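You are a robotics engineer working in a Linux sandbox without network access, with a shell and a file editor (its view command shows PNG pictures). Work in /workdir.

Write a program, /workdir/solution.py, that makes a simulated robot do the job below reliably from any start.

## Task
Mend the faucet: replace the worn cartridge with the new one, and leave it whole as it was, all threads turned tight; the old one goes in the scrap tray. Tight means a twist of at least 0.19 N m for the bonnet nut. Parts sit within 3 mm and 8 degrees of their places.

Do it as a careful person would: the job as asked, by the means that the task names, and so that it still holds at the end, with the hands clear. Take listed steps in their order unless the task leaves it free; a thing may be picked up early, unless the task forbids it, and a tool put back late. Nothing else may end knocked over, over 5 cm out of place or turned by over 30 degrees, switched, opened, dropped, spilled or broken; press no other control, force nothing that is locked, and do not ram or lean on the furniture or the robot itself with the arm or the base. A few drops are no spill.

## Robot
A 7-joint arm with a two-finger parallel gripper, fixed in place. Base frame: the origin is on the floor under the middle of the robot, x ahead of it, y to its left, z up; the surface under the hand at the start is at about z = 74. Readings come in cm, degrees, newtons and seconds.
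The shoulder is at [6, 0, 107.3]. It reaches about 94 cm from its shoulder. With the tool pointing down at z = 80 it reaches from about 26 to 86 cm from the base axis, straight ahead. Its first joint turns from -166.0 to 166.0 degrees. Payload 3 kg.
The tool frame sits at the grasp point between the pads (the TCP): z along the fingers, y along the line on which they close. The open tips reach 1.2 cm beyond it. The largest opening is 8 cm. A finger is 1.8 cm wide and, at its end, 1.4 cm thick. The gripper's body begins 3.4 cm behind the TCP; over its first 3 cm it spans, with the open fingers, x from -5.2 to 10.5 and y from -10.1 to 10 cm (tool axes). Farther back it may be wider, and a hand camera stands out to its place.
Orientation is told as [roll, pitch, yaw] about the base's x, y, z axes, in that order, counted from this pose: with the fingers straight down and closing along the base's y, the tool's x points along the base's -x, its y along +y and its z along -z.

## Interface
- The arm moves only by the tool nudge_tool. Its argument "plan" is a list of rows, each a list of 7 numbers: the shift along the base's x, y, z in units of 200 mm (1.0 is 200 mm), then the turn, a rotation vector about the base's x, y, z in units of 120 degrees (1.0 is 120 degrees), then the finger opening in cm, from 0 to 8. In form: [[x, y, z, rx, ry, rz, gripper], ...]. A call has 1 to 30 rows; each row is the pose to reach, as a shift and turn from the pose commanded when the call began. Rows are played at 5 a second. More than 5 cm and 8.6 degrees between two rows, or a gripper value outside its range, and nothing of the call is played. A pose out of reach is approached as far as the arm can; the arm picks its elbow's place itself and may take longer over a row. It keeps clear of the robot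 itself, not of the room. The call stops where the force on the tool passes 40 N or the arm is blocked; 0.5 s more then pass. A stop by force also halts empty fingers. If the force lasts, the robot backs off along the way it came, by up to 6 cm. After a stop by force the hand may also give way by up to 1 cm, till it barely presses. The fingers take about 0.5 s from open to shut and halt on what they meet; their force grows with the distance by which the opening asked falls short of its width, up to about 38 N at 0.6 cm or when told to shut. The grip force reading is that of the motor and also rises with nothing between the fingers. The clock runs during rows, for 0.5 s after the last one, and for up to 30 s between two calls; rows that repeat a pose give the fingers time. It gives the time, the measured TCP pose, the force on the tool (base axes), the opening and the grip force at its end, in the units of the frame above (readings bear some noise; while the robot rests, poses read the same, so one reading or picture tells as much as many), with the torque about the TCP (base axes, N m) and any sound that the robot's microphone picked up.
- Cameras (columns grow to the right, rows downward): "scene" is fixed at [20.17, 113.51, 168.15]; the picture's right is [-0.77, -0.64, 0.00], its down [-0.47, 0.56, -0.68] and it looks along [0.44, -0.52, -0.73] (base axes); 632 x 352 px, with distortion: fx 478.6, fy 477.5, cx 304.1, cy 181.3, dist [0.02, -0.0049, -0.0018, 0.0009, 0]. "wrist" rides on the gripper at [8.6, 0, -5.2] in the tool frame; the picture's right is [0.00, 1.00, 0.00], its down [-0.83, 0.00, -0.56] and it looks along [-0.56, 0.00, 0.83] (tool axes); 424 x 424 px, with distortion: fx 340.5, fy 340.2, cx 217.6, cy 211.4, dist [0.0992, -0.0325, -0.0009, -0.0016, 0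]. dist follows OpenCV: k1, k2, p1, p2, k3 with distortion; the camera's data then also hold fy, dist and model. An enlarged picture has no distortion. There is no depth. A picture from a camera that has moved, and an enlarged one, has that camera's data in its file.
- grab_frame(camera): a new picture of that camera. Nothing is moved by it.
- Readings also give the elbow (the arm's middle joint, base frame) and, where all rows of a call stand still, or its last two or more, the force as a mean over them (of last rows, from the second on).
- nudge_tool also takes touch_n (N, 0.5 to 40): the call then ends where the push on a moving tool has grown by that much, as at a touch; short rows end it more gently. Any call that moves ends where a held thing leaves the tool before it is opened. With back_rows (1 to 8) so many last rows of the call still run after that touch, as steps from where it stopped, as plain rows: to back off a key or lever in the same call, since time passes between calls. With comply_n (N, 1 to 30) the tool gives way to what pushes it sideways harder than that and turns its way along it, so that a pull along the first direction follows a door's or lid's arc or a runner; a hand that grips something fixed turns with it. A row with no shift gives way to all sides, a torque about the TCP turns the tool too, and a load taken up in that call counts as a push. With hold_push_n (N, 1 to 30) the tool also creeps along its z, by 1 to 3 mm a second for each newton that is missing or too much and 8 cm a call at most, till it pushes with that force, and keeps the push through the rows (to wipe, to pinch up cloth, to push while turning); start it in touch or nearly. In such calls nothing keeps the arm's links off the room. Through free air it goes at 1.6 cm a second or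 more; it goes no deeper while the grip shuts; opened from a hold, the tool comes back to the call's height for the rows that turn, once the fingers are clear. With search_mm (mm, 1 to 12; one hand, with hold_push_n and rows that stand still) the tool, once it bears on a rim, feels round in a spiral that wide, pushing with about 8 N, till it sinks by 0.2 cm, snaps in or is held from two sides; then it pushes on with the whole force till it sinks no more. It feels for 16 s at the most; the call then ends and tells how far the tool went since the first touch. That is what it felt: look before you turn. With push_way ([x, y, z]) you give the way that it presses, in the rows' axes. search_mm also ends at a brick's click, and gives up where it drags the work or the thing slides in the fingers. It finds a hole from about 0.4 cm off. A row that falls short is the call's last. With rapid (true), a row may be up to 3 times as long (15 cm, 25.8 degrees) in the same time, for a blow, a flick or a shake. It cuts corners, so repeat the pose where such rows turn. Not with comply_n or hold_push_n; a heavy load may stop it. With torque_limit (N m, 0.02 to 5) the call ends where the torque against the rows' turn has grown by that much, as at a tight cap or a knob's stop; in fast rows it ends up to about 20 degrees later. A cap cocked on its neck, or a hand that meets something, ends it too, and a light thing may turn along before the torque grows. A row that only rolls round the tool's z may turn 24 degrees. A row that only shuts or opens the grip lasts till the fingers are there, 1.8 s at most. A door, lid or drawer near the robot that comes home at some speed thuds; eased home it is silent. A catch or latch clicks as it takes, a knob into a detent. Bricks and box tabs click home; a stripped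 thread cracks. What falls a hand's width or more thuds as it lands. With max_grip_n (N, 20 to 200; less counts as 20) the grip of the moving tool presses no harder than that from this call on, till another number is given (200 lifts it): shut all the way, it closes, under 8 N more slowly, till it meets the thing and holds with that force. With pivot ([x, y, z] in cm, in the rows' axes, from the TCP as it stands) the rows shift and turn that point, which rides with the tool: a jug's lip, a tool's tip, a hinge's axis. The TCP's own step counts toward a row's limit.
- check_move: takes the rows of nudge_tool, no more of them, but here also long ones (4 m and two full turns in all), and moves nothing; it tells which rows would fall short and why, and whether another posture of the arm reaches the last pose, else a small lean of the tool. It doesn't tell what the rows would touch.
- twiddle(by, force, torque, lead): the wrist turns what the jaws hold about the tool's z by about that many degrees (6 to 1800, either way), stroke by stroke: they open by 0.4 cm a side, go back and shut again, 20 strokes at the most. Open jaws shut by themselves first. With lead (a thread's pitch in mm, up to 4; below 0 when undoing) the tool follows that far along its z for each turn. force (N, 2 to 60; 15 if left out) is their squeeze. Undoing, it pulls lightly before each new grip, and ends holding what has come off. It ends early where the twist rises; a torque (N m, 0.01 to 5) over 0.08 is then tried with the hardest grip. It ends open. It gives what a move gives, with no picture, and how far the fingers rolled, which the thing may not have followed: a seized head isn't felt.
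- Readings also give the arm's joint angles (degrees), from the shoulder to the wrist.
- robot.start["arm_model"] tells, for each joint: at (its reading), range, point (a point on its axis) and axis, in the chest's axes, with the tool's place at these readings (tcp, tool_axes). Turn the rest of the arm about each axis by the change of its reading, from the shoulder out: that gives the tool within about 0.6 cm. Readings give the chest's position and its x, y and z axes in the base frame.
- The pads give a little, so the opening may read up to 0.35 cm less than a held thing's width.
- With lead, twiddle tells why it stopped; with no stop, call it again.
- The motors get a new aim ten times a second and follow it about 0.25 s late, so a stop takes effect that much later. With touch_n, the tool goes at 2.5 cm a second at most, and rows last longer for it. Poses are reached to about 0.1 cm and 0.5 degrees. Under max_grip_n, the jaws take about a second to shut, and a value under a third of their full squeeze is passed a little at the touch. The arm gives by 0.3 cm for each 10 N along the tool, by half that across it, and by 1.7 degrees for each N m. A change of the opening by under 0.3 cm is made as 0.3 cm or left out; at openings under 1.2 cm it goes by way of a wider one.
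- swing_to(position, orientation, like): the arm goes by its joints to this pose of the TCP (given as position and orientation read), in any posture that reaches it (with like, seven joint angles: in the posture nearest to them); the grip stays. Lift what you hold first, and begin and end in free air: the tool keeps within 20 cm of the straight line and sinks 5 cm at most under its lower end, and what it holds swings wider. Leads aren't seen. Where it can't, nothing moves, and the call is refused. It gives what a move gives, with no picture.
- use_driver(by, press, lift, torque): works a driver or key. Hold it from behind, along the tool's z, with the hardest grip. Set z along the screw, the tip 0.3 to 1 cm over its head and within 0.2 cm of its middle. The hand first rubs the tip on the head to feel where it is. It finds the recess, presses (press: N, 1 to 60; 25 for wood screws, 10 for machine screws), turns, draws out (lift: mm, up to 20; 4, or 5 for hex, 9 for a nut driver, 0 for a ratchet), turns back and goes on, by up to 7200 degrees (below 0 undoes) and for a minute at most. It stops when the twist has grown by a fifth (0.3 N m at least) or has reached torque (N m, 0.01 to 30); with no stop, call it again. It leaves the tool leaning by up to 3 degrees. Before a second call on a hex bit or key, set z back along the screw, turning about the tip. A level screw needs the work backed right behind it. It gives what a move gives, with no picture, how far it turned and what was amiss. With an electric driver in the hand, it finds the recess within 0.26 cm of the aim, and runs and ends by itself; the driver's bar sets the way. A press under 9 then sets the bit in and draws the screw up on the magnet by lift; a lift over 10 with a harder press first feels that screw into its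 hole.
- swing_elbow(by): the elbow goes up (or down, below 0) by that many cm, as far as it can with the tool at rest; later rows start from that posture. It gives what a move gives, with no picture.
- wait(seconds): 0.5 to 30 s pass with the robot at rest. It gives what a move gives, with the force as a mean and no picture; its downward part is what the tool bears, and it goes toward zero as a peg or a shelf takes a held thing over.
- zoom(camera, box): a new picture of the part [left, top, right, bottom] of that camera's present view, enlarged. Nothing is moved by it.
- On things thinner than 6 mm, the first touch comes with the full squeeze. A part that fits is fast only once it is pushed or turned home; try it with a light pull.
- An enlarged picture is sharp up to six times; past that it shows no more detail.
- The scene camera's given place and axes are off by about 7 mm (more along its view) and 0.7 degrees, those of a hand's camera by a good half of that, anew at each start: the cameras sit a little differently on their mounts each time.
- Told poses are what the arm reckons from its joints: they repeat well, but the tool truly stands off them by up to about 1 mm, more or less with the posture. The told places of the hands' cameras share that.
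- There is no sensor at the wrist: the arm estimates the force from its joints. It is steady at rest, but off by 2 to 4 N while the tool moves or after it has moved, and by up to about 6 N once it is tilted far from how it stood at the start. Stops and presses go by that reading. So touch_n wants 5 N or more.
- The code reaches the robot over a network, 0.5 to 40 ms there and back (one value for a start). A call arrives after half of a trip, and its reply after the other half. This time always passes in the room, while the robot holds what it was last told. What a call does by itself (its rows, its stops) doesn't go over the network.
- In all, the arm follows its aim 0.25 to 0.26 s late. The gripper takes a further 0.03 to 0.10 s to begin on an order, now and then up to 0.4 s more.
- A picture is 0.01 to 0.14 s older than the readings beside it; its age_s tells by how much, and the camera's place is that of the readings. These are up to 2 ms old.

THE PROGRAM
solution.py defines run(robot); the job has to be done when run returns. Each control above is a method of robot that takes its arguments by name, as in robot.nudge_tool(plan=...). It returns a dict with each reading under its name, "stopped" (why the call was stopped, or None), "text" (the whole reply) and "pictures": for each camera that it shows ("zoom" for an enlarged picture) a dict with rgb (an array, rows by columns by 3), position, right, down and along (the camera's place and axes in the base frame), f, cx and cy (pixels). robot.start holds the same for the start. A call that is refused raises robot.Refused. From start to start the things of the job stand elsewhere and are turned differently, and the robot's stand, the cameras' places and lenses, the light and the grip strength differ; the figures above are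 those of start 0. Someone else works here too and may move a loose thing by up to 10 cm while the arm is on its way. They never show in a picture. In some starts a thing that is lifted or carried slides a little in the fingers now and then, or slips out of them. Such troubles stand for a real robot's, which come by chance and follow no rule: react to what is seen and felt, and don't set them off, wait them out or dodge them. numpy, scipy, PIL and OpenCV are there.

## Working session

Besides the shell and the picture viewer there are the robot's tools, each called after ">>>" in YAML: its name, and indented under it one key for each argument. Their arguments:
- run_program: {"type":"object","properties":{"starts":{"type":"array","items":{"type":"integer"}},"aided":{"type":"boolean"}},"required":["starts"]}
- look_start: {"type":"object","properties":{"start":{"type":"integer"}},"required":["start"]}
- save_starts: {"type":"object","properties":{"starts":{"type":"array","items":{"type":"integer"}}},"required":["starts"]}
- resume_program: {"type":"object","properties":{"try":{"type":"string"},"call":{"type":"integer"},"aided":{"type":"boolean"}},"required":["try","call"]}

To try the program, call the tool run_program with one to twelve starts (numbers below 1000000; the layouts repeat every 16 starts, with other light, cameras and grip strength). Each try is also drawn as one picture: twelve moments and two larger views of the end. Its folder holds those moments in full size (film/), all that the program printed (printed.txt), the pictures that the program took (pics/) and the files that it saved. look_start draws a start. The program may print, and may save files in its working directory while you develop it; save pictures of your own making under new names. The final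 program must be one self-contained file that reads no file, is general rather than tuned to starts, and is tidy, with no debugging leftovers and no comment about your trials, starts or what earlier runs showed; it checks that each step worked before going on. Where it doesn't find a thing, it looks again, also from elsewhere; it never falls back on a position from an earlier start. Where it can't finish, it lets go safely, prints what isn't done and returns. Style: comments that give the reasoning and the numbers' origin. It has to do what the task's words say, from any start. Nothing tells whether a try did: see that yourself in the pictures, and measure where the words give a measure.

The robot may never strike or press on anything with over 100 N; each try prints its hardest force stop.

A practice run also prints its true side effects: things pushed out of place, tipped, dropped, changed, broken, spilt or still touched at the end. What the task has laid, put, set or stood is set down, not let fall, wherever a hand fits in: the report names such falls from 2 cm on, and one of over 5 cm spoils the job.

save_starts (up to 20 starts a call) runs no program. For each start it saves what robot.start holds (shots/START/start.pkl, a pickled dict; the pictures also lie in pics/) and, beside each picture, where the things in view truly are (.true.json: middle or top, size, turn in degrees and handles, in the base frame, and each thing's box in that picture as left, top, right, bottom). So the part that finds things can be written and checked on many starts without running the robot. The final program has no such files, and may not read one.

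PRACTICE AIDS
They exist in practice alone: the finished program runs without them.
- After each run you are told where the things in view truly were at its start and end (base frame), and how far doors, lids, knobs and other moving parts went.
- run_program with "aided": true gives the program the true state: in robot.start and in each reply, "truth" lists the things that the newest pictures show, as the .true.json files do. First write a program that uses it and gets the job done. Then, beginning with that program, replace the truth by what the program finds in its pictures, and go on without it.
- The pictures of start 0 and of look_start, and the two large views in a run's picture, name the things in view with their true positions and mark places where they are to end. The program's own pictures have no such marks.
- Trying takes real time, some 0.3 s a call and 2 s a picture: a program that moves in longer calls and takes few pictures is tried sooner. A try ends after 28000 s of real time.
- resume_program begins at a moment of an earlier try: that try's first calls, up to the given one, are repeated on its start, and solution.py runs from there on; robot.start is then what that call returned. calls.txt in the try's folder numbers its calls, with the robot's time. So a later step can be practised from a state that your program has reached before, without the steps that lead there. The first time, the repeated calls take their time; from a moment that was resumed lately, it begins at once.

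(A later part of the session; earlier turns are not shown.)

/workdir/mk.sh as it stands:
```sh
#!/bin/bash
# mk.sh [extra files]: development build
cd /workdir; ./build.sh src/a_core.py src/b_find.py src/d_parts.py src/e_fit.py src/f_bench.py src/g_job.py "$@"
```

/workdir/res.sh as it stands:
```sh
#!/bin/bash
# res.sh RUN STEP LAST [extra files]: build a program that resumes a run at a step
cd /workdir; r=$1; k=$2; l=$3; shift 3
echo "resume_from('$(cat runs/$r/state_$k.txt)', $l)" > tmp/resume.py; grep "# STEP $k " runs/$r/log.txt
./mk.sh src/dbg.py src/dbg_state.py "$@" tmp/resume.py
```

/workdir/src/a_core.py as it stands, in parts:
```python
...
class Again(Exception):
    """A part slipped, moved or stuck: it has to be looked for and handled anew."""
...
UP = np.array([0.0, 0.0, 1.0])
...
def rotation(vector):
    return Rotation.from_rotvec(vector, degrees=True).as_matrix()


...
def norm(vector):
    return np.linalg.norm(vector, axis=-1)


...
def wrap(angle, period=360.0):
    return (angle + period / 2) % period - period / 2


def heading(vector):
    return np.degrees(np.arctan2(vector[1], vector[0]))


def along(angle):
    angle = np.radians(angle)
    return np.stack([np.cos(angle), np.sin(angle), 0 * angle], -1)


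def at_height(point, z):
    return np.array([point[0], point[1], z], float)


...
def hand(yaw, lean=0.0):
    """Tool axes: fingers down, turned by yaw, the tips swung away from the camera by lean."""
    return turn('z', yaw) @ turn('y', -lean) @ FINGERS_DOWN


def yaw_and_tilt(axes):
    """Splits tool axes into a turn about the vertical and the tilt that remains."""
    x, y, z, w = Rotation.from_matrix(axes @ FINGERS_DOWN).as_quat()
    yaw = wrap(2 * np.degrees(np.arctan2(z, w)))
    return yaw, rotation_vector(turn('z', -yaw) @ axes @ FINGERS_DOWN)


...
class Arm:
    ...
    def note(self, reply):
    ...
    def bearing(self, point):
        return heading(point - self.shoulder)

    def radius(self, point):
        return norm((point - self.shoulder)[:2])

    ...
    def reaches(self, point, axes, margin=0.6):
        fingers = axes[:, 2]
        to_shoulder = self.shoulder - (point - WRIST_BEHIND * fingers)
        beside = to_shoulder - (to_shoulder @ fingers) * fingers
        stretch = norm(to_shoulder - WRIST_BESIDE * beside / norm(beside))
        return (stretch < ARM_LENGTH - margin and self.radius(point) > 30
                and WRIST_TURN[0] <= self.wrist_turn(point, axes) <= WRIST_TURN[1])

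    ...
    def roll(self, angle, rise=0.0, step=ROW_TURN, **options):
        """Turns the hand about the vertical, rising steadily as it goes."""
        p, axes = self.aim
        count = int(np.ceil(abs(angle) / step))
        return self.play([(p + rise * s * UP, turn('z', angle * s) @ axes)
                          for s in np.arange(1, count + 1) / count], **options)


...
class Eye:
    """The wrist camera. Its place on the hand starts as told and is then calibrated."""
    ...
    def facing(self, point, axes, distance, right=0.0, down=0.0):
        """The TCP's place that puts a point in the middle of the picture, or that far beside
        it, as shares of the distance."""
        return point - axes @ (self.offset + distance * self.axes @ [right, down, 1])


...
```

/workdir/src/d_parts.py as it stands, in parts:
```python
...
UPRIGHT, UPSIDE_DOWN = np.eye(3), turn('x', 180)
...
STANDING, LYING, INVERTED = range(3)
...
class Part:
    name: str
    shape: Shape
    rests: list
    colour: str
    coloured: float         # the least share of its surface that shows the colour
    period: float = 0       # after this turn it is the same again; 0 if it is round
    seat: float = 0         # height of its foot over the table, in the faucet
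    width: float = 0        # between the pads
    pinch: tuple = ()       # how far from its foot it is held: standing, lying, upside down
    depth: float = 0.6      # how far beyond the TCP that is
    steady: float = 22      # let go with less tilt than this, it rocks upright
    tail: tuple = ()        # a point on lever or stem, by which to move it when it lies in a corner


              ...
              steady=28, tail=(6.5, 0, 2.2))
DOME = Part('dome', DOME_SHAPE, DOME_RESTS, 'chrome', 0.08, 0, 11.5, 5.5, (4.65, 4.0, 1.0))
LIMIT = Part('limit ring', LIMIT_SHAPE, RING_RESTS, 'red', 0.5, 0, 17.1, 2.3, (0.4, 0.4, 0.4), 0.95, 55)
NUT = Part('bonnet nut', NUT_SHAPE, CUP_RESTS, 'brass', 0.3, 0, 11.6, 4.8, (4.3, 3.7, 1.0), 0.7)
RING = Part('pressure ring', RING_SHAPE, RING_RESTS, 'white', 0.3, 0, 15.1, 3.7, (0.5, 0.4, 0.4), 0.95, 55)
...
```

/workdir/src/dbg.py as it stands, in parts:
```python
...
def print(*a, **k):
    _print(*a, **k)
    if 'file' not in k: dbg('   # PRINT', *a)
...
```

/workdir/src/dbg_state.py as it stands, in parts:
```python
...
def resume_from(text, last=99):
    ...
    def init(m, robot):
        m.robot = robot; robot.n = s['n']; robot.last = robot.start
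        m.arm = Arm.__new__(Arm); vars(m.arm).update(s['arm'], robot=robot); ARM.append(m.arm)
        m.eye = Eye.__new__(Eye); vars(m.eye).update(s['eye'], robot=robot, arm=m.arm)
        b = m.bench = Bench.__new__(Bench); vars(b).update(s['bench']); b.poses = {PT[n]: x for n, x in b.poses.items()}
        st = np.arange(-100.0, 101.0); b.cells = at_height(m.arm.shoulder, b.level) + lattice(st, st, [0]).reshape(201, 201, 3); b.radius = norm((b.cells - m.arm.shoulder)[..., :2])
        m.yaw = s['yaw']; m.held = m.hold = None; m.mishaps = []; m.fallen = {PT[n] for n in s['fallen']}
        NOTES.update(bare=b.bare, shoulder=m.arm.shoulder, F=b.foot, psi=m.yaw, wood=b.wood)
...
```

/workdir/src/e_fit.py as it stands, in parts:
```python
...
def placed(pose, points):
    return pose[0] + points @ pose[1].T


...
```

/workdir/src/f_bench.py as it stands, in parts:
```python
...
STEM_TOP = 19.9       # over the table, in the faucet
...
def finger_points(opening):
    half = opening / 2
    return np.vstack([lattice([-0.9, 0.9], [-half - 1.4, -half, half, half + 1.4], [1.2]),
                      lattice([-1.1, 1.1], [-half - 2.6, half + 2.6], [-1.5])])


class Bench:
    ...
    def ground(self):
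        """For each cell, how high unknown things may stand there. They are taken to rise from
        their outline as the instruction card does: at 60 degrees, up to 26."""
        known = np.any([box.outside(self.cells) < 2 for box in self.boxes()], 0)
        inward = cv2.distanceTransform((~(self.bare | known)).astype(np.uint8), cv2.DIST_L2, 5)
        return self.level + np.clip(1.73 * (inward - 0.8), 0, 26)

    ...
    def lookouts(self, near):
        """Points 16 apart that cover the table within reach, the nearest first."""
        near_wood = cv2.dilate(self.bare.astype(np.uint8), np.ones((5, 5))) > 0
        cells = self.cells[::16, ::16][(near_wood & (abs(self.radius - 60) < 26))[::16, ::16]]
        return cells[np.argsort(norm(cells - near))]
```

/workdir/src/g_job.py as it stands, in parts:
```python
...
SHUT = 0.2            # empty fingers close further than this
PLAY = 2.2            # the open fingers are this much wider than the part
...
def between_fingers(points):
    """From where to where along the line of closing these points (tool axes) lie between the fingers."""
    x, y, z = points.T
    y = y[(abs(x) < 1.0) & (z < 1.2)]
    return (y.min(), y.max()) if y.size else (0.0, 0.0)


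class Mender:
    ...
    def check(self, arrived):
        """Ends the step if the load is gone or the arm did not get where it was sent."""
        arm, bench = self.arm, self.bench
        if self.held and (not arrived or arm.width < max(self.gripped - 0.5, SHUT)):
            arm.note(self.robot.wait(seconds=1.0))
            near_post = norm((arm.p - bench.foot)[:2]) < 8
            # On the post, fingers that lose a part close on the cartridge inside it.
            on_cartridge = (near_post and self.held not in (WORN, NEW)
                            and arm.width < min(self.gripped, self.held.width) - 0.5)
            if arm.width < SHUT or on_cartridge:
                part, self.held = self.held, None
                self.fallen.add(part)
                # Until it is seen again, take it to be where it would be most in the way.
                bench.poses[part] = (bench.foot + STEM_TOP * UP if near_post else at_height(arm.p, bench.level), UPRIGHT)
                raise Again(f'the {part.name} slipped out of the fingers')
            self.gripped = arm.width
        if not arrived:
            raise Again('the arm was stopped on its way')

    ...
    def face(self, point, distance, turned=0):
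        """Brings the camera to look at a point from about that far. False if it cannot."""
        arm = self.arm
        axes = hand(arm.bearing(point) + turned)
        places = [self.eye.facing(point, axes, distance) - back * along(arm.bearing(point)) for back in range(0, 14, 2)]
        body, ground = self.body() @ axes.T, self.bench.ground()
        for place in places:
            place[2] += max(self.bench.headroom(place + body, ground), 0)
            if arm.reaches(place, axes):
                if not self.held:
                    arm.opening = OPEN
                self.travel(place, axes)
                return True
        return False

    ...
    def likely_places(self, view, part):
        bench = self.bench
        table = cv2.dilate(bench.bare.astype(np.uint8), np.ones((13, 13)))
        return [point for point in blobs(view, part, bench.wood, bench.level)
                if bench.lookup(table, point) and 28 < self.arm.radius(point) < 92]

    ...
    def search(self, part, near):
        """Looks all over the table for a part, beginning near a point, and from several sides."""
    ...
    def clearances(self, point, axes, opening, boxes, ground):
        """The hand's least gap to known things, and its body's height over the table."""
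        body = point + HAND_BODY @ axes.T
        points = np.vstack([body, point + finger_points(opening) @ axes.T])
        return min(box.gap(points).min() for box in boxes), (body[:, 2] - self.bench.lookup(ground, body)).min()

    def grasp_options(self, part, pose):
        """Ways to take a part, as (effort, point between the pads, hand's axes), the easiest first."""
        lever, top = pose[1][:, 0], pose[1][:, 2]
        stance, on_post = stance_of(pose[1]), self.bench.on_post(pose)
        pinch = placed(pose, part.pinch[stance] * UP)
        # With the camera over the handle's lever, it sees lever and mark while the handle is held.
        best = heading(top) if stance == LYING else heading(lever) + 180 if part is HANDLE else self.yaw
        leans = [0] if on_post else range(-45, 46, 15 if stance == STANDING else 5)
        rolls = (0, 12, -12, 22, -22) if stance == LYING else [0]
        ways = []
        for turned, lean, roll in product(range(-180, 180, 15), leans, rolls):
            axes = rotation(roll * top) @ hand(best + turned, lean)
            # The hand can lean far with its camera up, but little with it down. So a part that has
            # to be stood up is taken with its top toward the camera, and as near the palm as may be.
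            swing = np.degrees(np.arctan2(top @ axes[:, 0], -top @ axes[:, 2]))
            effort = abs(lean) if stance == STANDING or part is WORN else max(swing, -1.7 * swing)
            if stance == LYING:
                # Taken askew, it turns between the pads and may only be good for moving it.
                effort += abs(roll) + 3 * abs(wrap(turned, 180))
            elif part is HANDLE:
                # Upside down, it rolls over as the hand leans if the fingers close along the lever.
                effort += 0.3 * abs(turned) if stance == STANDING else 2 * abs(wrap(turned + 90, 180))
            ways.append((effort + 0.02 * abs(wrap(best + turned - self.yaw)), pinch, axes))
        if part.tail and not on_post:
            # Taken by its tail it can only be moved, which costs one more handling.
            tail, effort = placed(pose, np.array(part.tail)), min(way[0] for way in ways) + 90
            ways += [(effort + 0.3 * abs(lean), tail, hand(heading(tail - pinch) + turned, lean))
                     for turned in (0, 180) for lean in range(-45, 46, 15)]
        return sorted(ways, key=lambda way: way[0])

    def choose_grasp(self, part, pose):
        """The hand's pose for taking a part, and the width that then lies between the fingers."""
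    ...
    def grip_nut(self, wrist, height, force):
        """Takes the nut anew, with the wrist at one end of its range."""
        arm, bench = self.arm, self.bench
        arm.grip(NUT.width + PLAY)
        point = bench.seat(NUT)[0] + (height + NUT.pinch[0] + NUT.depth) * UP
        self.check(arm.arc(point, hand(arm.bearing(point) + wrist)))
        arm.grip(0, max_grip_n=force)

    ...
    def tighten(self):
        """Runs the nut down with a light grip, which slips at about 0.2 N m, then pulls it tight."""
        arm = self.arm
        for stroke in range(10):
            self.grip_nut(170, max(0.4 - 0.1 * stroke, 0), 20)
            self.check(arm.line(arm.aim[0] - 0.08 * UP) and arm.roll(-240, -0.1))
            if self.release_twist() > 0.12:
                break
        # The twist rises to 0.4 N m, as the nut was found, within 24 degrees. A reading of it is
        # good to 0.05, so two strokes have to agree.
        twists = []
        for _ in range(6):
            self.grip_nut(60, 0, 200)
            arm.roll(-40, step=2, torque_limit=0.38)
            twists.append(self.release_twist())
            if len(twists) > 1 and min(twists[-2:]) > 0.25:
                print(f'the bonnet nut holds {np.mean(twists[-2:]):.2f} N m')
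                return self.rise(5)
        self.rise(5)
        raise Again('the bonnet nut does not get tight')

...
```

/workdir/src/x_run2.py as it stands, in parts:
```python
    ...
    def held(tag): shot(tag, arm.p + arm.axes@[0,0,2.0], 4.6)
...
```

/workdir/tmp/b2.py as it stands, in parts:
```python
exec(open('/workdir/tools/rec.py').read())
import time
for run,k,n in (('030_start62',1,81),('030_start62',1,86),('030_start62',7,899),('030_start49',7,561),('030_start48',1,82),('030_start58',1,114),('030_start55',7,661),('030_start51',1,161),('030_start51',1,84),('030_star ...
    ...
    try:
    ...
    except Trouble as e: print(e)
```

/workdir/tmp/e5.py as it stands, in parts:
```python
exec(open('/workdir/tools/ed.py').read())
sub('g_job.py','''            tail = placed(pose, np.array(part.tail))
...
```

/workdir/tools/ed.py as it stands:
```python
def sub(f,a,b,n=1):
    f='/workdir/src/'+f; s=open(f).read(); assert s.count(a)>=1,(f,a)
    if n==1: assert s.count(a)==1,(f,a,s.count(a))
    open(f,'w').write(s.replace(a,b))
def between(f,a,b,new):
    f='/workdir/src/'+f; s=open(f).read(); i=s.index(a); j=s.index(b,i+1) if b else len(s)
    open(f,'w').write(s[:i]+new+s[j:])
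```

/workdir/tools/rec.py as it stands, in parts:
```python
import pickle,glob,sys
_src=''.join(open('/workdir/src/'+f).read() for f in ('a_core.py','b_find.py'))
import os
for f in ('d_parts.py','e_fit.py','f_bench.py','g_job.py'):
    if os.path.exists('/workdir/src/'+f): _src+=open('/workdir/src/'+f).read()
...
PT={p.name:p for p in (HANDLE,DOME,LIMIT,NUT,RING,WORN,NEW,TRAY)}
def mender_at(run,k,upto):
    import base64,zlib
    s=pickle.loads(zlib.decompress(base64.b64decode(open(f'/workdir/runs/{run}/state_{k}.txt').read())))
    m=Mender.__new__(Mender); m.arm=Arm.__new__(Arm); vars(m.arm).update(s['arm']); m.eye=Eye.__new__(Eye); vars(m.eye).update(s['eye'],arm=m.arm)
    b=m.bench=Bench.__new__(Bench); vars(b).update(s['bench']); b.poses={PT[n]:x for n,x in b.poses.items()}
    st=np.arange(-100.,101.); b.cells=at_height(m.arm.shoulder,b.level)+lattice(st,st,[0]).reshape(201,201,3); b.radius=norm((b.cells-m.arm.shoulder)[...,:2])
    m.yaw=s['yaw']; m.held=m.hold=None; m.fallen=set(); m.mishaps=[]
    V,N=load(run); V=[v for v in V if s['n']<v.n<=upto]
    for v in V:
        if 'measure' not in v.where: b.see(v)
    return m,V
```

View /workdir/runs/034_start73/film.png

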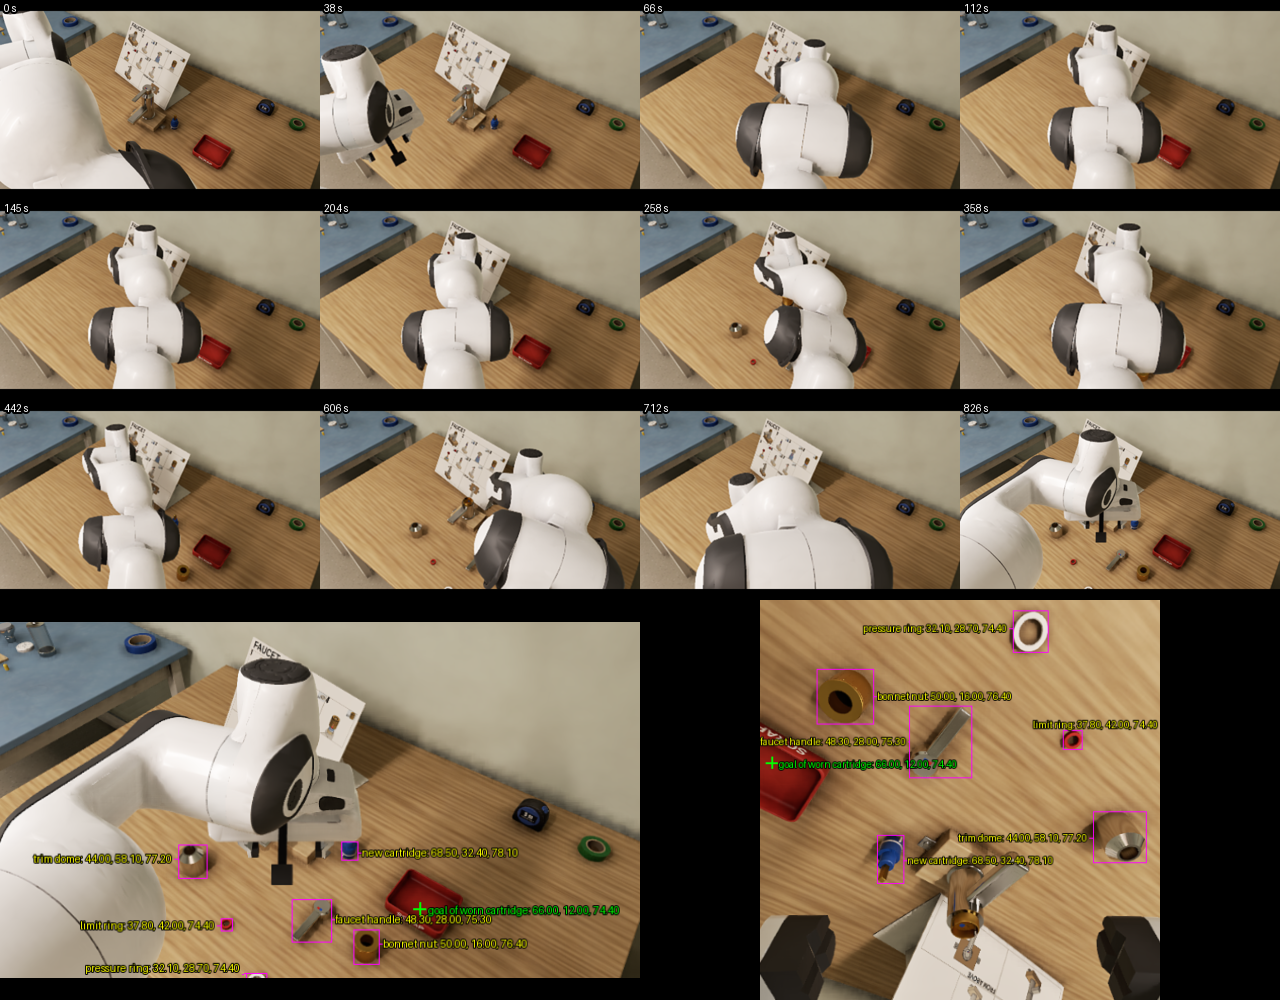

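```bash
cd /workdir; cat > tmp/e6.py <<'EOF'
exec(open('/workdir/tools/ed.py').read())
between('g_job.py','''        if self.held and (not arrived or''','''        if not arrived:
            raise Again('the arm was''','''        if self.held and not arrived:
            arm.note(self.robot.wait(seconds=1.0))
        # Fingers that lose a part may close on something thinner instead, such as the stem.
        if self.held and arm.width < max(min(self.gripped, self.held.width) - 0.5, SHUT):
            part, self.held = self.held, None
            self.fallen.add(part)
            # Until it is seen again, take it to be where it would be most in the way.
            near_post = norm((arm.p - bench.foot)[:2]) < 8
            bench.poses[part] = (bench.foot + STEM_TOP * UP if near_post else at_height(arm.p, bench.level), UPRIGHT)
            raise Again(f'the {part.name} slipped out of the fingers')
''')
sub('g_job.py','''        # The twist rises to 0.4 N m, as the nut was found, within 24 degrees. A reading of it is
        # good to 0.05, so two strokes have to agree.
        twists = []
        for _ in range(6):
            self.grip_nut(60, 0, 200)
            arm.roll(-40, step=2, torque_limit=0.38)
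''','''        # The twist rises by about 0.2 N m in 12 degrees, so such strokes cannot overshoot by much.
        # A reading of it is good to 0.05, so two strokes have to agree.
        twists = []
        for _ in range(10):
            self.grip_nut(60, 0, 200)
            self.check(arm.roll(-12, step=3))
''')
sub('g_job.py','range(-45, 46, 15 if stance == STANDING else 5)','range(-75, 46, 15 if stance == STANDING else 5)')
sub('g_job.py','for turned in (0, 180) for lean in range(-45, 46, 15)]','for turned in (0, 180) for lean in range(-60, 46, 15)]')
sub('a_core.py','self.radius(point) > 30','self.radius(point) > 24')
sub('g_job.py','''        places = [self.eye.facing(point, axes, distance) - back * along(arm.bearing(point)) for back in range(0, 14, 2)]''','''        places = [self.eye.facing(point, axes, distance) + outward * along(arm.bearing(point))
                  for outward in sorted(range(-12, 7, 2), key=abs)]''')
sub('g_job.py','28 < self.arm.radius(point) < 92','22 < self.arm.radius(point) < 92')
sub('f_bench.py','(abs(self.radius - 60) < 26)','(abs(self.radius - 57) < 29)')
EOF
python3 tmp/e6.py; cat > tmp/b4.py <<'EOF'
exec(open('/workdir/tools/rec.py').read())
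import time
m,V=mender_at('034_start70',9,400); v=[v for v in V if v.info][-1]; part=PT[v.info[0]]; pose=v.info[1]; arm,bench=m.arm,m.bench
print(part.name,pose[0]); t=time.time()
point,axes,w=m.choose_grasp(part,pose); print(point,yaw_and_tilt(axes),w,time.time()-t)
EOF
sed -i "s/m.yaw=s\['yaw'\]; m.held/m.arm.cramped=False; &/" tools/rec.py; python3 tmp/b4.py; python3 tmp/b2.py | cut -c1-150
python3 - <<'EOF'
import re,glob,numpy as np
for f in sorted(glob.glob('/workdir/runs/034*/log.txt')):
    J=np.array([[int(x) for x in m.split(',')] for m in re.findall(r' J \[([^\]]*)\]',open(f).read())])
    print(f[-19:-8],J.min(0),J.max(0),open(f).read().count('unwind<travel')//3)
EOF
```

```text
bonnet nut [-4.91 57.46 76.31]
030_start62 handle 78 [ 0.98 56.95 76.25] t177 wrist 104 [ 0.  0. -0.] w 1.73 0.2s -> t179 wrist 85 [ 0.  1. -0.] 0.2s
030_start62 dome 84 [10.02 70.03 85.42] t0 wrist 3 [0. 0. 0.] w 5.50 0.0s -> t0 wrist -10 [0. 0. 0.] 0.1s
030_start62 new cartridge 898 [-11.66  51.77  75.78] t91 wrist -35 [  0. -15.  -0.] w 1.00 1.0s -> t92 wrist 180 [  0. -14.   0.] 1.0s
030_start49 new cartridge 560 [52.68 66.54 75.83] t91 wrist 101 [-12. -15.  -0.] w 2.39 0.1s -> t6 wrist 30 [-0. 70.  0.] 0.2s
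030_start48 handle 82 [42.74 45.91 75.83] t89 wrist 77 [13. 34. -0.] w 4.33 0.2s -> t28 wrist 47 [ -0. -26.   0.] 0.3s
030_start58 handle 114 [53.2  34.76 75.96] t91 wrist 143 [ 0. 25. -0.] w 4.00 0.3s -> t91 wrist 0 [ 0. 25. -0.] 0.3s
030_start55 new cartridge 661 [46.18 20.98 75.79] t91 wrist 181 [ -0. -25.  -0.] w 2.39 0.1s -> t0 wrist -27 [-0. 66. -0.] 0.2s
030_start51 handle 161 [39.67 55.11 75.89] t90 wrist 49 [  0. -10.   0.] w 4.00 0.1s -> t91 wrist -0 [ -0. -11.  -0.] 0.2s
030_start51 handle 84 [38.73 49.02 76.6 ] t178 wrist 36 [0. 0. 0.] w 4.01 0.2s -> t112 wrist -0 [-0. 67.  0.] 0.2s
030_start58 handle 58 [70.16 45.01 92.  ] t3 wrist -35 [0. 0. 0.] w 3.99 0.0s -> t0 wrist -27 [-0.  3. -0.] 0.1s
030_start58 new cartridge 634 [82.7  31.42 73.93] t1 wrist -22 [ -0. -15.  -0.] w 2.40 0.0s -> t0 wrist -18 [  0. -16.  -0.] 0.1s
034_start70 [ -62  -28  -14   47  -83   17 -167] [106  83 138 157  15 117  80] 1
034_start71 [ -27  -43  -13   55  -48   16 -171] [ 48  56  56 154  23  78  81] 0
034_start72 [ -21  -48   -3   57  -50   18 -168] [ 55  63  60 154  29  79  79] 0
034_start73 [ -61  -41  -20   46  -37    9 -174] [ 51  66  63 168  26  82  80] 0
034_start74 [ -25  -43   -6   44  -36   17 -173] [ 44  70  39 147  22  84  78] 0
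034_start75 [ -36  -48  -14   42  -49   12 -168] [ 54  60  56 148  30  85  98] 0
034_start76 [ -37  -49   -6   45  -45   19 -169] [ 36  60  51 146  29  84  95] 0
034_start77 [ -17  -40  -23   50  -34    8 -175] [ 47  55  39 155  16  82  74] 0
034_start78 [ -79  -27  -12   64  -49   14 -171] [ 96  71 140 158  15 107  77] 1
034_start79 [ -18  -42  -16   43  -40   14 -173] [ 49  64  46 157  20  84  75] 0
034_start80 [ -14  -41  -13   43  -36   15 -174] [ 49  60  40 155  19  85  76] 0
034_start81 [  35  -40  -26   58  -37   13 -167] [104  49  47 158  16  79  80] 0Traceback (most recent call last):
  File "/workdir/tmp/b4.py", line 5, in <module>
    point,axes,w=m.choose_grasp(part,pose); print(point,yaw_and_tilt(axes),w,time.time()-t)
                 ~~~~~~~~~~~~~~^^^^^^^^^^^
  File "<string>", line 1330, in choose_grasp
Trouble: the hand cannot get at the bonnet nut
```

```bash
cd /workdir; grep "T bonnet\|PRINT\|unwind" runs/034_start70/log.txt | tail -22 | sed 's/<bring<one//; s/follow<//; s/ e \[[^]]*\]//' | cut -c1-200; python3 - <<'EOF'
import re
for r in ('70','78'):
    L=[l for l in open('/workdir/runs/034_start%s/log.txt'%r) if ' J [' in l]
    k=[i for i,l in enumerate(L) if 'unwind' in l][0]
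    for l in L[k-9:k+5:]:
        print(l.split()[0], l.split()[1][:32], re.search(r' p (\[.*?\])',l)[1], re.search(r' o (\[.*?\])',l)[1], re.search(r' J (\[.*?\])',l)[1])
EOF
```

```text
         T bonnet nut [0.0, 70.0, 88.4] yaw -119.0 tilt 0
         T bonnet nut [0.0, 70.0, 88.4] yaw -88.0 tilt 0
         T bonnet nut [0.0, 70.0, 88.5] yaw 72.0 tilt 1
         T bonnet nut [0.0, 70.0, 88.5] yaw 121.0 tilt 0
         T bonnet nut [0.0, 70.0, 89.6] yaw 120.0 tilt 0
         T bonnet nut [-0.1, 70.0, 91.1] yaw 120.0 tilt 0
         T bonnet nut [0.0, 70.0, 97.8] yaw 120.0 tilt 0
         T bonnet nut [-6.8, 51.6, 86.4] yaw -3.0 tilt 0
         T bonnet nut [-7.9, 44.1, 86.4] yaw -54.0 tilt 0
         T bonnet nut [-7.9, 44.0, 81.4] yaw -54.0 tilt 0
         T bonnet nut [-7.9, 44.0, 77.5] yaw -54.0 tilt 0
         T bonnet nut [-7.9, 44.1, 76.4] yaw -54.0 tilt 0
         T bonnet nut [-7.9, 44.1, 76.4] yaw -54.0 tilt 0
         T bonnet nut [-7.9, 44.1, 76.4] yaw -54.0 tilt 0
         T bonnet nut [-8.0, 44.1, 82.4] yaw -54.0 tilt 0
         T bonnet nut [-4.7, 59.0, 76.4] yaw -51.0 tilt 0
   # PRINT the bonnet nut slipped out of the fingers; trying again
         T bonnet nut [-8.4, 56.9, 80.5] yaw -51.0 tilt 0
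         T bonnet nut [-3.7, 60.3, 76.5] yaw -29.0 tilt 93
         T bonnet nut [-3.6, 59.5, 76.4] yaw -30.0 tilt 90
   # PRINT the bonnet nut slipped out of the fingers; trying again
   # PRINT the hand cannot get at the bonnet nut. Not done: fit the bonnet nut; fit the limit ring; fit the dome; fit the handle; check the tray
23 follow<arc<calibrate<find_faucet [-2.23, 68.85, 103.58] [0.0, 19.9, -174.9] [82, 32, 26, 82, -34, 75, -69]
25 follow<arc<calibrate<find_faucet [-0.03, 69.01, 102.14] [0.1, -0.2, -84.9] [61, 36, 44, 85, -26, 70, -166]
27 follow<arc<calibrate<find_faucet [0.06, 66.97, 103.62] [0.0, 19.9, -85.0] [50, 21, 49, 110, -26, 38, -163]
29 follow<arc<calibrate<find_faucet [-0.41, 72.27, 112.01] [0.1, 10.1, -84.9] [61, 33, 47, 78, -26, 69, -167]
31 follow<arc<survey<g<one [-14.85, 31.55, 111.98] [-0.1, 0.4, 131.7] [12, 58, 129, 139, -42, 88, 30]
32 follow<arc<survey<g<one [-14.55, 29.56, 111.99] [0.0, 0.0, 125.0] [11, 61, 131, 142, -41, 89, 38]
34 follow<arc<survey<g<one [2.91, 35.91, 112.02] [-0.1, 0.0, 94.7] [-11, 68, 129, 141, -46, 95, 44]
36 follow<arc<survey<g<one [21.34, 32.6, 112.02] [0.0, -0.2, 64.8] [-35, 76, 128, 140, -51, 102, 49]
38 follow<arc<survey<g<one [35.53, 20.54, 112.03] [-0.1, -0.1, 34.6] [-59, 83, 128, 139, -55, 109, 54]
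40 follow<line<unwind<travel<face<s [35.48, 20.57, 124.0] [-0.1, -0.1, 34.8] [-53, 73, 138, 122, -46, 117, 52]
41 follow<line<unwind<travel<face<s [35.45, 20.57, 109.96] [-0.2, 0.0, 34.7] [-62, 82, 126, 142, -56, 105, 52]
42 unwind<travel<face<search<survey [0.56, 61.84, 110.03] [0.0, 0.2, 95.0] [94, 12, 1, 99, 0, 70, 0]
43 follow<travel<face<search<survey [28.04, 61.48, 89.73] [0.1, -0.2, 70.4] [78, 30, -8, 104, 6, 47, -4]
44 follow<travel<face<search<survey [28.78, 61.33, 92.04] [0.1, -0.3, 69.9] [77, 28, -8, 103, 5, 49, -4]
23 follow<arc<calibrate<find_faucet [7.89, 69.37, 102.93] [-0.4, 20.2, 176.5] [83, 30, 13, 84, -28, 72, -72]
25 follow<arc<calibrate<find_faucet [9.86, 68.7, 101.42] [0.0, 0.1, -93.4] [62, 31, 31, 88, -17, 65, -170]
27 follow<arc<calibrate<find_faucet [9.77, 67.03, 102.94] [0.1, 19.8, -93.4] [55, 18, 33, 111, -17, 35, -169]
29 follow<arc<calibrate<find_faucet [10.09, 72.1, 111.31] [-0.1, 10.1, -93.4] [61, 28, 34, 80, -17, 66, -171]
31 follow<arc<survey<g<one [-10.0, 34.16, 111.92] [-0.3, 0.2, 123.3] [-11, 46, 137, 141, -30, 79, 19]
32 follow<arc<survey<g<one [-10.0, 32.22, 111.98] [0.1, 0.0, 116.4] [-14, 48, 140, 144, -29, 79, 27]
34 follow<arc<survey<g<one [8.24, 35.92, 112.02] [0.2, 0.0, 86.6] [-34, 55, 134, 142, -36, 84, 34]
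36 follow<arc<survey<g<one [25.88, 30.01, 111.99] [-0.2, 0.0, 56.3] [-56, 62, 131, 142, -42, 90, 40]
38 follow<arc<survey<g<one [38.25, 16.02, 111.97] [0.2, 0.1, 26.4] [-79, 70, 129, 141, -47, 96, 45]
40 follow<line<unwind<travel<face<s [38.24, 16.02, 124.0] [0.2, 0.1, 26.5] [-75, 63, 138, 124, -39, 107, 43]
41 follow<line<unwind<travel<face<s [38.23, 16.03, 109.96] [0.1, 0.1, 26.5] [-79, 71, 127, 143, -49, 94, 46]
42 unwind<travel<face<search<survey [9.48, 61.94, 110.06] [-0.1, 0.1, 86.8] [84, 12, 3, 99, -1, 69, 0]
43 follow<travel<face<search<survey [34.47, 58.48, 91.37] [0.3, -0.2, 64.3] [69, 28, -6, 104, 4, 48, -3]
44 follow<travel<face<search<survey [34.45, 58.49, 91.35] [0.2, -0.2, 64.3] [69, 28, -6, 104, 4, 48, -3]
```

```bash
cd /workdir; cat > tmp/b4.py <<'EOF'
exec(open('/workdir/tools/rec.py').read())
m,V=mender_at('034_start70',9,400); v=[v for v in V if v.info][-1]; part=PT[v.info[0]]; pose=v.info[1]; arm,bench=m.arm,m.bench
boxes=bench.boxes([part]); ground=bench.ground(); top=pose[1][:,2]; points=placed(pose,part.shape.points); out=[]
for z,turned,lean,roll in product((0.6,2.35,4.1),range(-180,180,15),range(-70,46,10),range(-45,46,15)):
    axes=rotation(roll*top)@hand(heading(top)+turned,lean); point=placed(pose,z*UP)-part.depth*axes[:,2]
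    span=between_fingers((points-point)@axes); w=np.ptp(span)
    if w>7: continue
    way=[point-b*axes[:,2] for b in (0,4,8)]
    gap,h=np.min([m.clearances(p,axes,min(w+PLAY,8),boxes,ground) for p in way],0)
    low=(point+finger_points(w+PLAY)@axes.T)[:,2].min()-bench.level
    out.append((min(gap,h,low+.5),z,turned,lean,roll,round(w,1),round(gap,1),round(h,1),round(low,1),arm.reaches(point,axes)))
for o in sorted(out,reverse=True)[:14]: print(np.round(o,1))
EOF
python3 tmp/b4.py; ls runs/034_start70/film; ls shots/0; python3 - <<'EOF'
import cv2
im=cv2.imread('/workdir/runs/034_start73/film/'+sorted(__import__('os').listdir('/workdir/runs/034_start73/film'))[1]); print(im.shape)
EOF
```

```text
[   0.1    2.4 -150.   -50.     0.     6.4    0.1    1.     1.4    1. ]
[   0.1    0.6 -135.   -50.     0.     3.9    0.1    1.     1.4    1. ]
[   0.1    0.6 -150.   -50.     0.     5.4    0.1    1.     1.4    1. ]
[  0.    0.6 -45.   40.   15.    4.3   0.    0.6   0.7   1. ]
[  0.    0.6 -30.   20.  -15.    5.4   0.    0.8   0.4   1. ]
[ -0.    0.6 -45.   30.    0.    4.7  -0.    0.7   1.5   1. ]
[  -0.1    0.6 -120.   -60.     0.     4.7    0.3   -0.1    1.4    0. ]
[  -0.1    0.6 -135.   -60.     0.     3.6    0.4   -0.1    1.4    1. ]
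[  -0.1    0.6 -150.   -60.     0.     5.4    0.7   -0.1    1.4    1. ]
[  -0.1    0.6 -150.   -40.     0.     5.4   -0.1    2.2    1.4    1. ]
[  -0.1    2.4 -135.   -60.     0.     6.6   -0.    -0.1    1.4    1. ]
[  -0.1    2.4 -150.   -60.     0.     6.4    0.2   -0.1    1.4    1. ]
[  -0.1    0.6 -150.   -60.   -15.     5.4   -0.1    0.3    0.2    1. ]
[ -0.1   0.6 -30.   40.   15.    5.4   0.2  -0.1   0.3   1. ]
00_0s.png
01_27s.png
02_51s.png
03_76s.png
04_108s.png
05_135s.png
06_180s.png
07_227s.png
08_287s.png
09_358s.png
10_443s.png
11_530s.png
pics
start.pkl
(400, 640, 3)
```

```bash
cd /workdir; cat > tmp/e7.py <<'EOF'
exec(open('/workdir/tools/ed.py').read())
sub('g_job.py','''            ways += [(effort + 0.3 * abs(lean), tail, hand(heading(tail - pinch) + turned, lean))
                     for turned in (0, 180) for lean in range(-60, 46, 15)]''','''            ways += [(effort + 0.3 * abs(lean) + 1.5 * abs(wrap(turned, 180)), tail,
                      hand(heading(tail - pinch) + turned, lean))
                     for turned in range(0, 360, 15) for lean in range(-60, 46, 10)]''')
sub('d_parts.py','(4.65, 4.0, 1.0))','(4.65, 4.0, 1.0), tail=(0, 0, 0.6))')
sub('d_parts.py','(4.3, 3.7, 1.0), 0.7)','(4.3, 3.7, 1.0), 0.7, tail=(0, 0, 0.6))')
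sub('d_parts.py','# a point on lever or stem, by which to move it when it lies in a corner','# its other end, by which to move it when it lies in a corner')
EOF
python3 tmp/e7.py; cat > tmp/b4.py <<'EOF'
exec(open('/workdir/tools/rec.py').read())
import time
m,V=mender_at('034_start70',9,400); v=[v for v in V if v.info][-1]; part=PT[v.info[0]]; pose=v.info[1]; arm,bench=m.arm,m.bench
print(part.name,pose[0]); t=time.time()
point,axes,w=m.choose_grasp(part,pose); print(point,yaw_and_tilt(axes),w,time.time()-t)
EOF
python3 tmp/b4.py; ./res.sh 034_start70 9 99
```

```text
bonnet nut [-4.91 57.46 76.31]
[-4.67 57.44 76.76] (np.float64(-104.7644974606601), array([ 0., 50., -0.])) 5.05182853914158 3.1439316272735596
   # STEP 9 call 275
built 1767 lines
```

```bash
cd /workdir; python3 - <<'EOF'
exec(open('/workdir/tools/ed.py').read())
sub('dbg_state.py',"        m.eye = Eye.__new__(Eye)","""        if 'position' in robot.start and norm(m.arm.p - robot.start['position']) > 0.3:
            m.arm.note(robot.start); m.arm.aim = (m.arm.p, m.arm.axes); m.arm.opening = m.arm.width
        m.arm.cramped = False
        m.eye = Eye.__new__(Eye)""")
EOF
./res.sh 034_start70 9 99; tail -5 runs/034_start70/calls.txt
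```

```text
   # STEP 9 call 275
built 1770 lines
321 518.0 s nudge_tool
322 518.0 s zoom
323 520.8 s nudge_tool
324 520.8 s zoom
325 530.4 s nudge_tool
```

>>> resume_program:
  try: "034_start70"
  call: 325
  aided: true

```text
start 70: the program ran to its end; ended at 898 s after 213 calls; force stops 0; side effects: none; picture: runs/035_start70/film.png
truly, at the start (base frame, cm): new cartridge middle [12.8, 78.9, 78.1], turned 106.0 degrees; faucet handle middle [0.0, 66.4, 93.2], turned 0.0 degrees; trim dome middle [0.0, 70.0, 88.7], turned 0.0 degrees; scrap tray top [33.0, 71.0, 74.4], turned 0.0 degrees
truly, at the end (base frame, cm): faucet handle middle [0.0, 66.4, 93.3], turned 0.0 degrees; trim dome middle [0.0, 70.0, 88.7], turned 0.0 degrees; worn cartridge middle [32.9, 71.2, 78.5], turned 1.0 degrees; scrap tray top [33.0, 71.0, 74.4], turned 0.0 degrees
the bonnet nut met something on its way down; trying again
the bonnet nut holds 0.31 N m
the faucet is mended
```

```bash
cd /workdir; grep "choose_\|PRINT\|STOP\|release_tw\|T bonnet" runs/035_start70/log.txt | sed 's/<bring<one//; s/follow<//; s/ J \[[^]]*\]//' | cut -c1-190 | awk '!/T bonnet/ || ++n%3==1' | head -44
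```

```text
         T bonnet nut [-3.6, 59.5, 76.4] yaw -30.0 tilt 90
   # choose_grasp bonnet nut [-4.65 57.43 76.76] yaw -105 tilt [ 0. 50. -0.] w 5.05
   # choose_placing bonnet nut [-6.65 44.28 76.38] tilt 91 hand yaw 108 tilt [-0. 55.  0.]
         T bonnet nut [-4.9, 43.8, 87.5] yaw -142.0 tilt 93
   # choose_placing bonnet nut [-6.64 44.28 76.48] tilt 93 hand yaw 108 tilt [-0. 55.  0.]
300 line<feel_to<set_down<park<insert<bring {'touch_n': 7.0} t 573.6 p [-6.8, 44.68, 79.86] o [-0.6, 54.5, 107.6] e [-0.01 -0.01  1.68] F [-3.4, -4.2, 1.2] Tz 0.16 w 4.65 37.0 STOP stopped i
         T bonnet nut [-5.9, 42.1, 79.3] yaw -164.0 tilt 93
   # PRINT the bonnet nut met something on its way down; trying again
   # choose_placing bonnet nut [18.62 46.29 76.48] tilt 92 hand yaw 77 tilt [ 0. 55. -0.]
         T bonnet nut [18.2, 44.0, 86.5] yaw 165.0 tilt 93
   # choose_placing bonnet nut [18.62 46.29 76.48] tilt 92 hand yaw 77 tilt [ 0. 55. -0.]
         T bonnet nut [18.1, 44.0, 77.7] yaw 165.0 tilt 93
309 line<feel_to<set_down<park<insert<bring {'touch_n': 7.0} t 586.9 p [18.72, 46.72, 76.77] o [0.4, 55.0, 77.3] e [ 0.02 -0.01  1.27] F [-2.5, -2.1, 2.5] Tz 0.29 w 4.65 37.1 STOP stopped in
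         T bonnet nut [17.4, 44.3, 76.4] yaw 165.0 tilt 90
   # choose_grasp bonnet nut [16.84 42.77 76.84] yaw 75 tilt [  0. -25.   0.] w 4.74
         T bonnet nut [16.7, 41.8, 81.8] yaw 164.0 tilt 90
   # choose_placing bonnet nut [22.   48.02 73.91] tilt 0 hand yaw 90 tilt [ 0.2 64.9  0. ]
   # choose_placing bonnet nut [22.   48.02 73.91] tilt 0 hand yaw 90 tilt [ 0.47 64.41  0.  ]
         T bonnet nut [22.1, 48.0, 77.6] yaw -152.0 tilt 1
329 line<feel_to<set_down<park<insert<bring {'touch_n': 7.0} t 616.1 p [22.03, 48.69, 77.97] o [1.2, 64.5, 90.9] e [0.03 0.05 1.5 ] F [-1.1, -2.7, 3.8] Tz 0.14 w 4.72 38.1 STOP stopped in ro
         T bonnet nut [22.1, 48.1, 76.4] yaw -152.0 tilt 0
   # choose_grasp bonnet nut [21.99 48.11 78.93] yaw 90 tilt [0. 0. 0.] w 4.74
         T bonnet nut [0.0, 70.0, 97.7] yaw -152.0 tilt 1
         T bonnet nut [0.0, 70.0, 90.6] yaw -152.0 tilt 1
349 line<feel_to<insert {'touch_n': 7.0} t 650.5 p [-0.13, 70.02, 90.89] o [0.0, 0.6, 90.0] e [ 0.02 -0.02  0.83] F [-1.1, -0.8, 0.6] Tz 0.22 w 4.69 37.8 STOP stopped in row 14: the force on
         T bonnet nut [0.0, 70.0, 88.3] yaw -31.0 tilt 0
362 grip<release_twist<g<tighten<fasten  t 673.5 p [-0.16, 70.08, 90.78] o [-0.1, 0.1, 25.2] e [-0.    0.07  0.06] F [-2.6, -1.8, 0.6] Tz 0.13 w 7.0 0.1  
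   # release_twist -0.11
370 grip<release_twist<g<tighten<fasten  t 693.6 p [-0.09, 70.05, 90.71] o [0.0, 0.0, 24.8] e [0.05 0.03 0.05] F [-0.1, -2.8, -0.1] Tz 0.07 w 7.03 0.0  
   # release_twist 0.11
         T bonnet nut [0.0, 70.0, 88.2] yaw -71.0 tilt 0
378 grip<release_twist<g<tighten<fasten  t 714.1 p [-0.15, 69.94, 90.58] o [0.0, 0.0, 25.0] e [-0.01 -0.08  0.05] F [-0.6, -1.4, -0.9] Tz 0.03 w 7.03 0.2  
   # release_twist -0.07
         T bonnet nut [0.0, 70.0, 88.0] yaw -31.0 tilt 0
386 grip<release_twist<g<tighten<fasten  t 734.4 p [-0.14, 69.99, 90.47] o [-0.1, 0.0, 24.9] e [-0.   -0.03  0.04] F [-1.4, -1.0, 1.0] Tz -0.07 w 7.0 0.1  
   # release_twist 0.04
394 grip<release_twist<g<tighten<fasten  t 755.0 p [-0.13, 69.96, 90.4] o [0.0, -0.1, 25.0] e [ 0.02 -0.05  0.07] F [-0.6, -1.9, -0.7] Tz 0.08 w 7.03 0.0  
   # release_twist 0.16
399 grip<release_twist<g<tighten<fasten  t 764.8 p [-0.18, 70.01, 90.55] o [0.0, 0.2, 143.1] e [-0.02 -0.01  0.03] F [-1.9, -1.1, -0.8] Tz 0.17 w 7.0 0.1  
   # release_twist 0.33
404 grip<release_twist<g<tighten<fasten  t 770.9 p [-0.15, 70.0, 90.52] o [0.0, -0.1, 143.1] e [-0.01 -0.01  0.  ] F [-1.0, -1.2, -0.8] Tz 0.21 w 7.03 0.1  
   # release_twist 0.29
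   # PRINT the bonnet nut holds 0.31 N m
   # choose_grasp limit ring [ 9.1  48.64 75.27] yaw 90 tilt [0. 0. 0.] w 2.27
```

```bash
cd /workdir; ./mk.sh src/dbg.py src/dbg_state.py
```

```text
built 1769 lines
```

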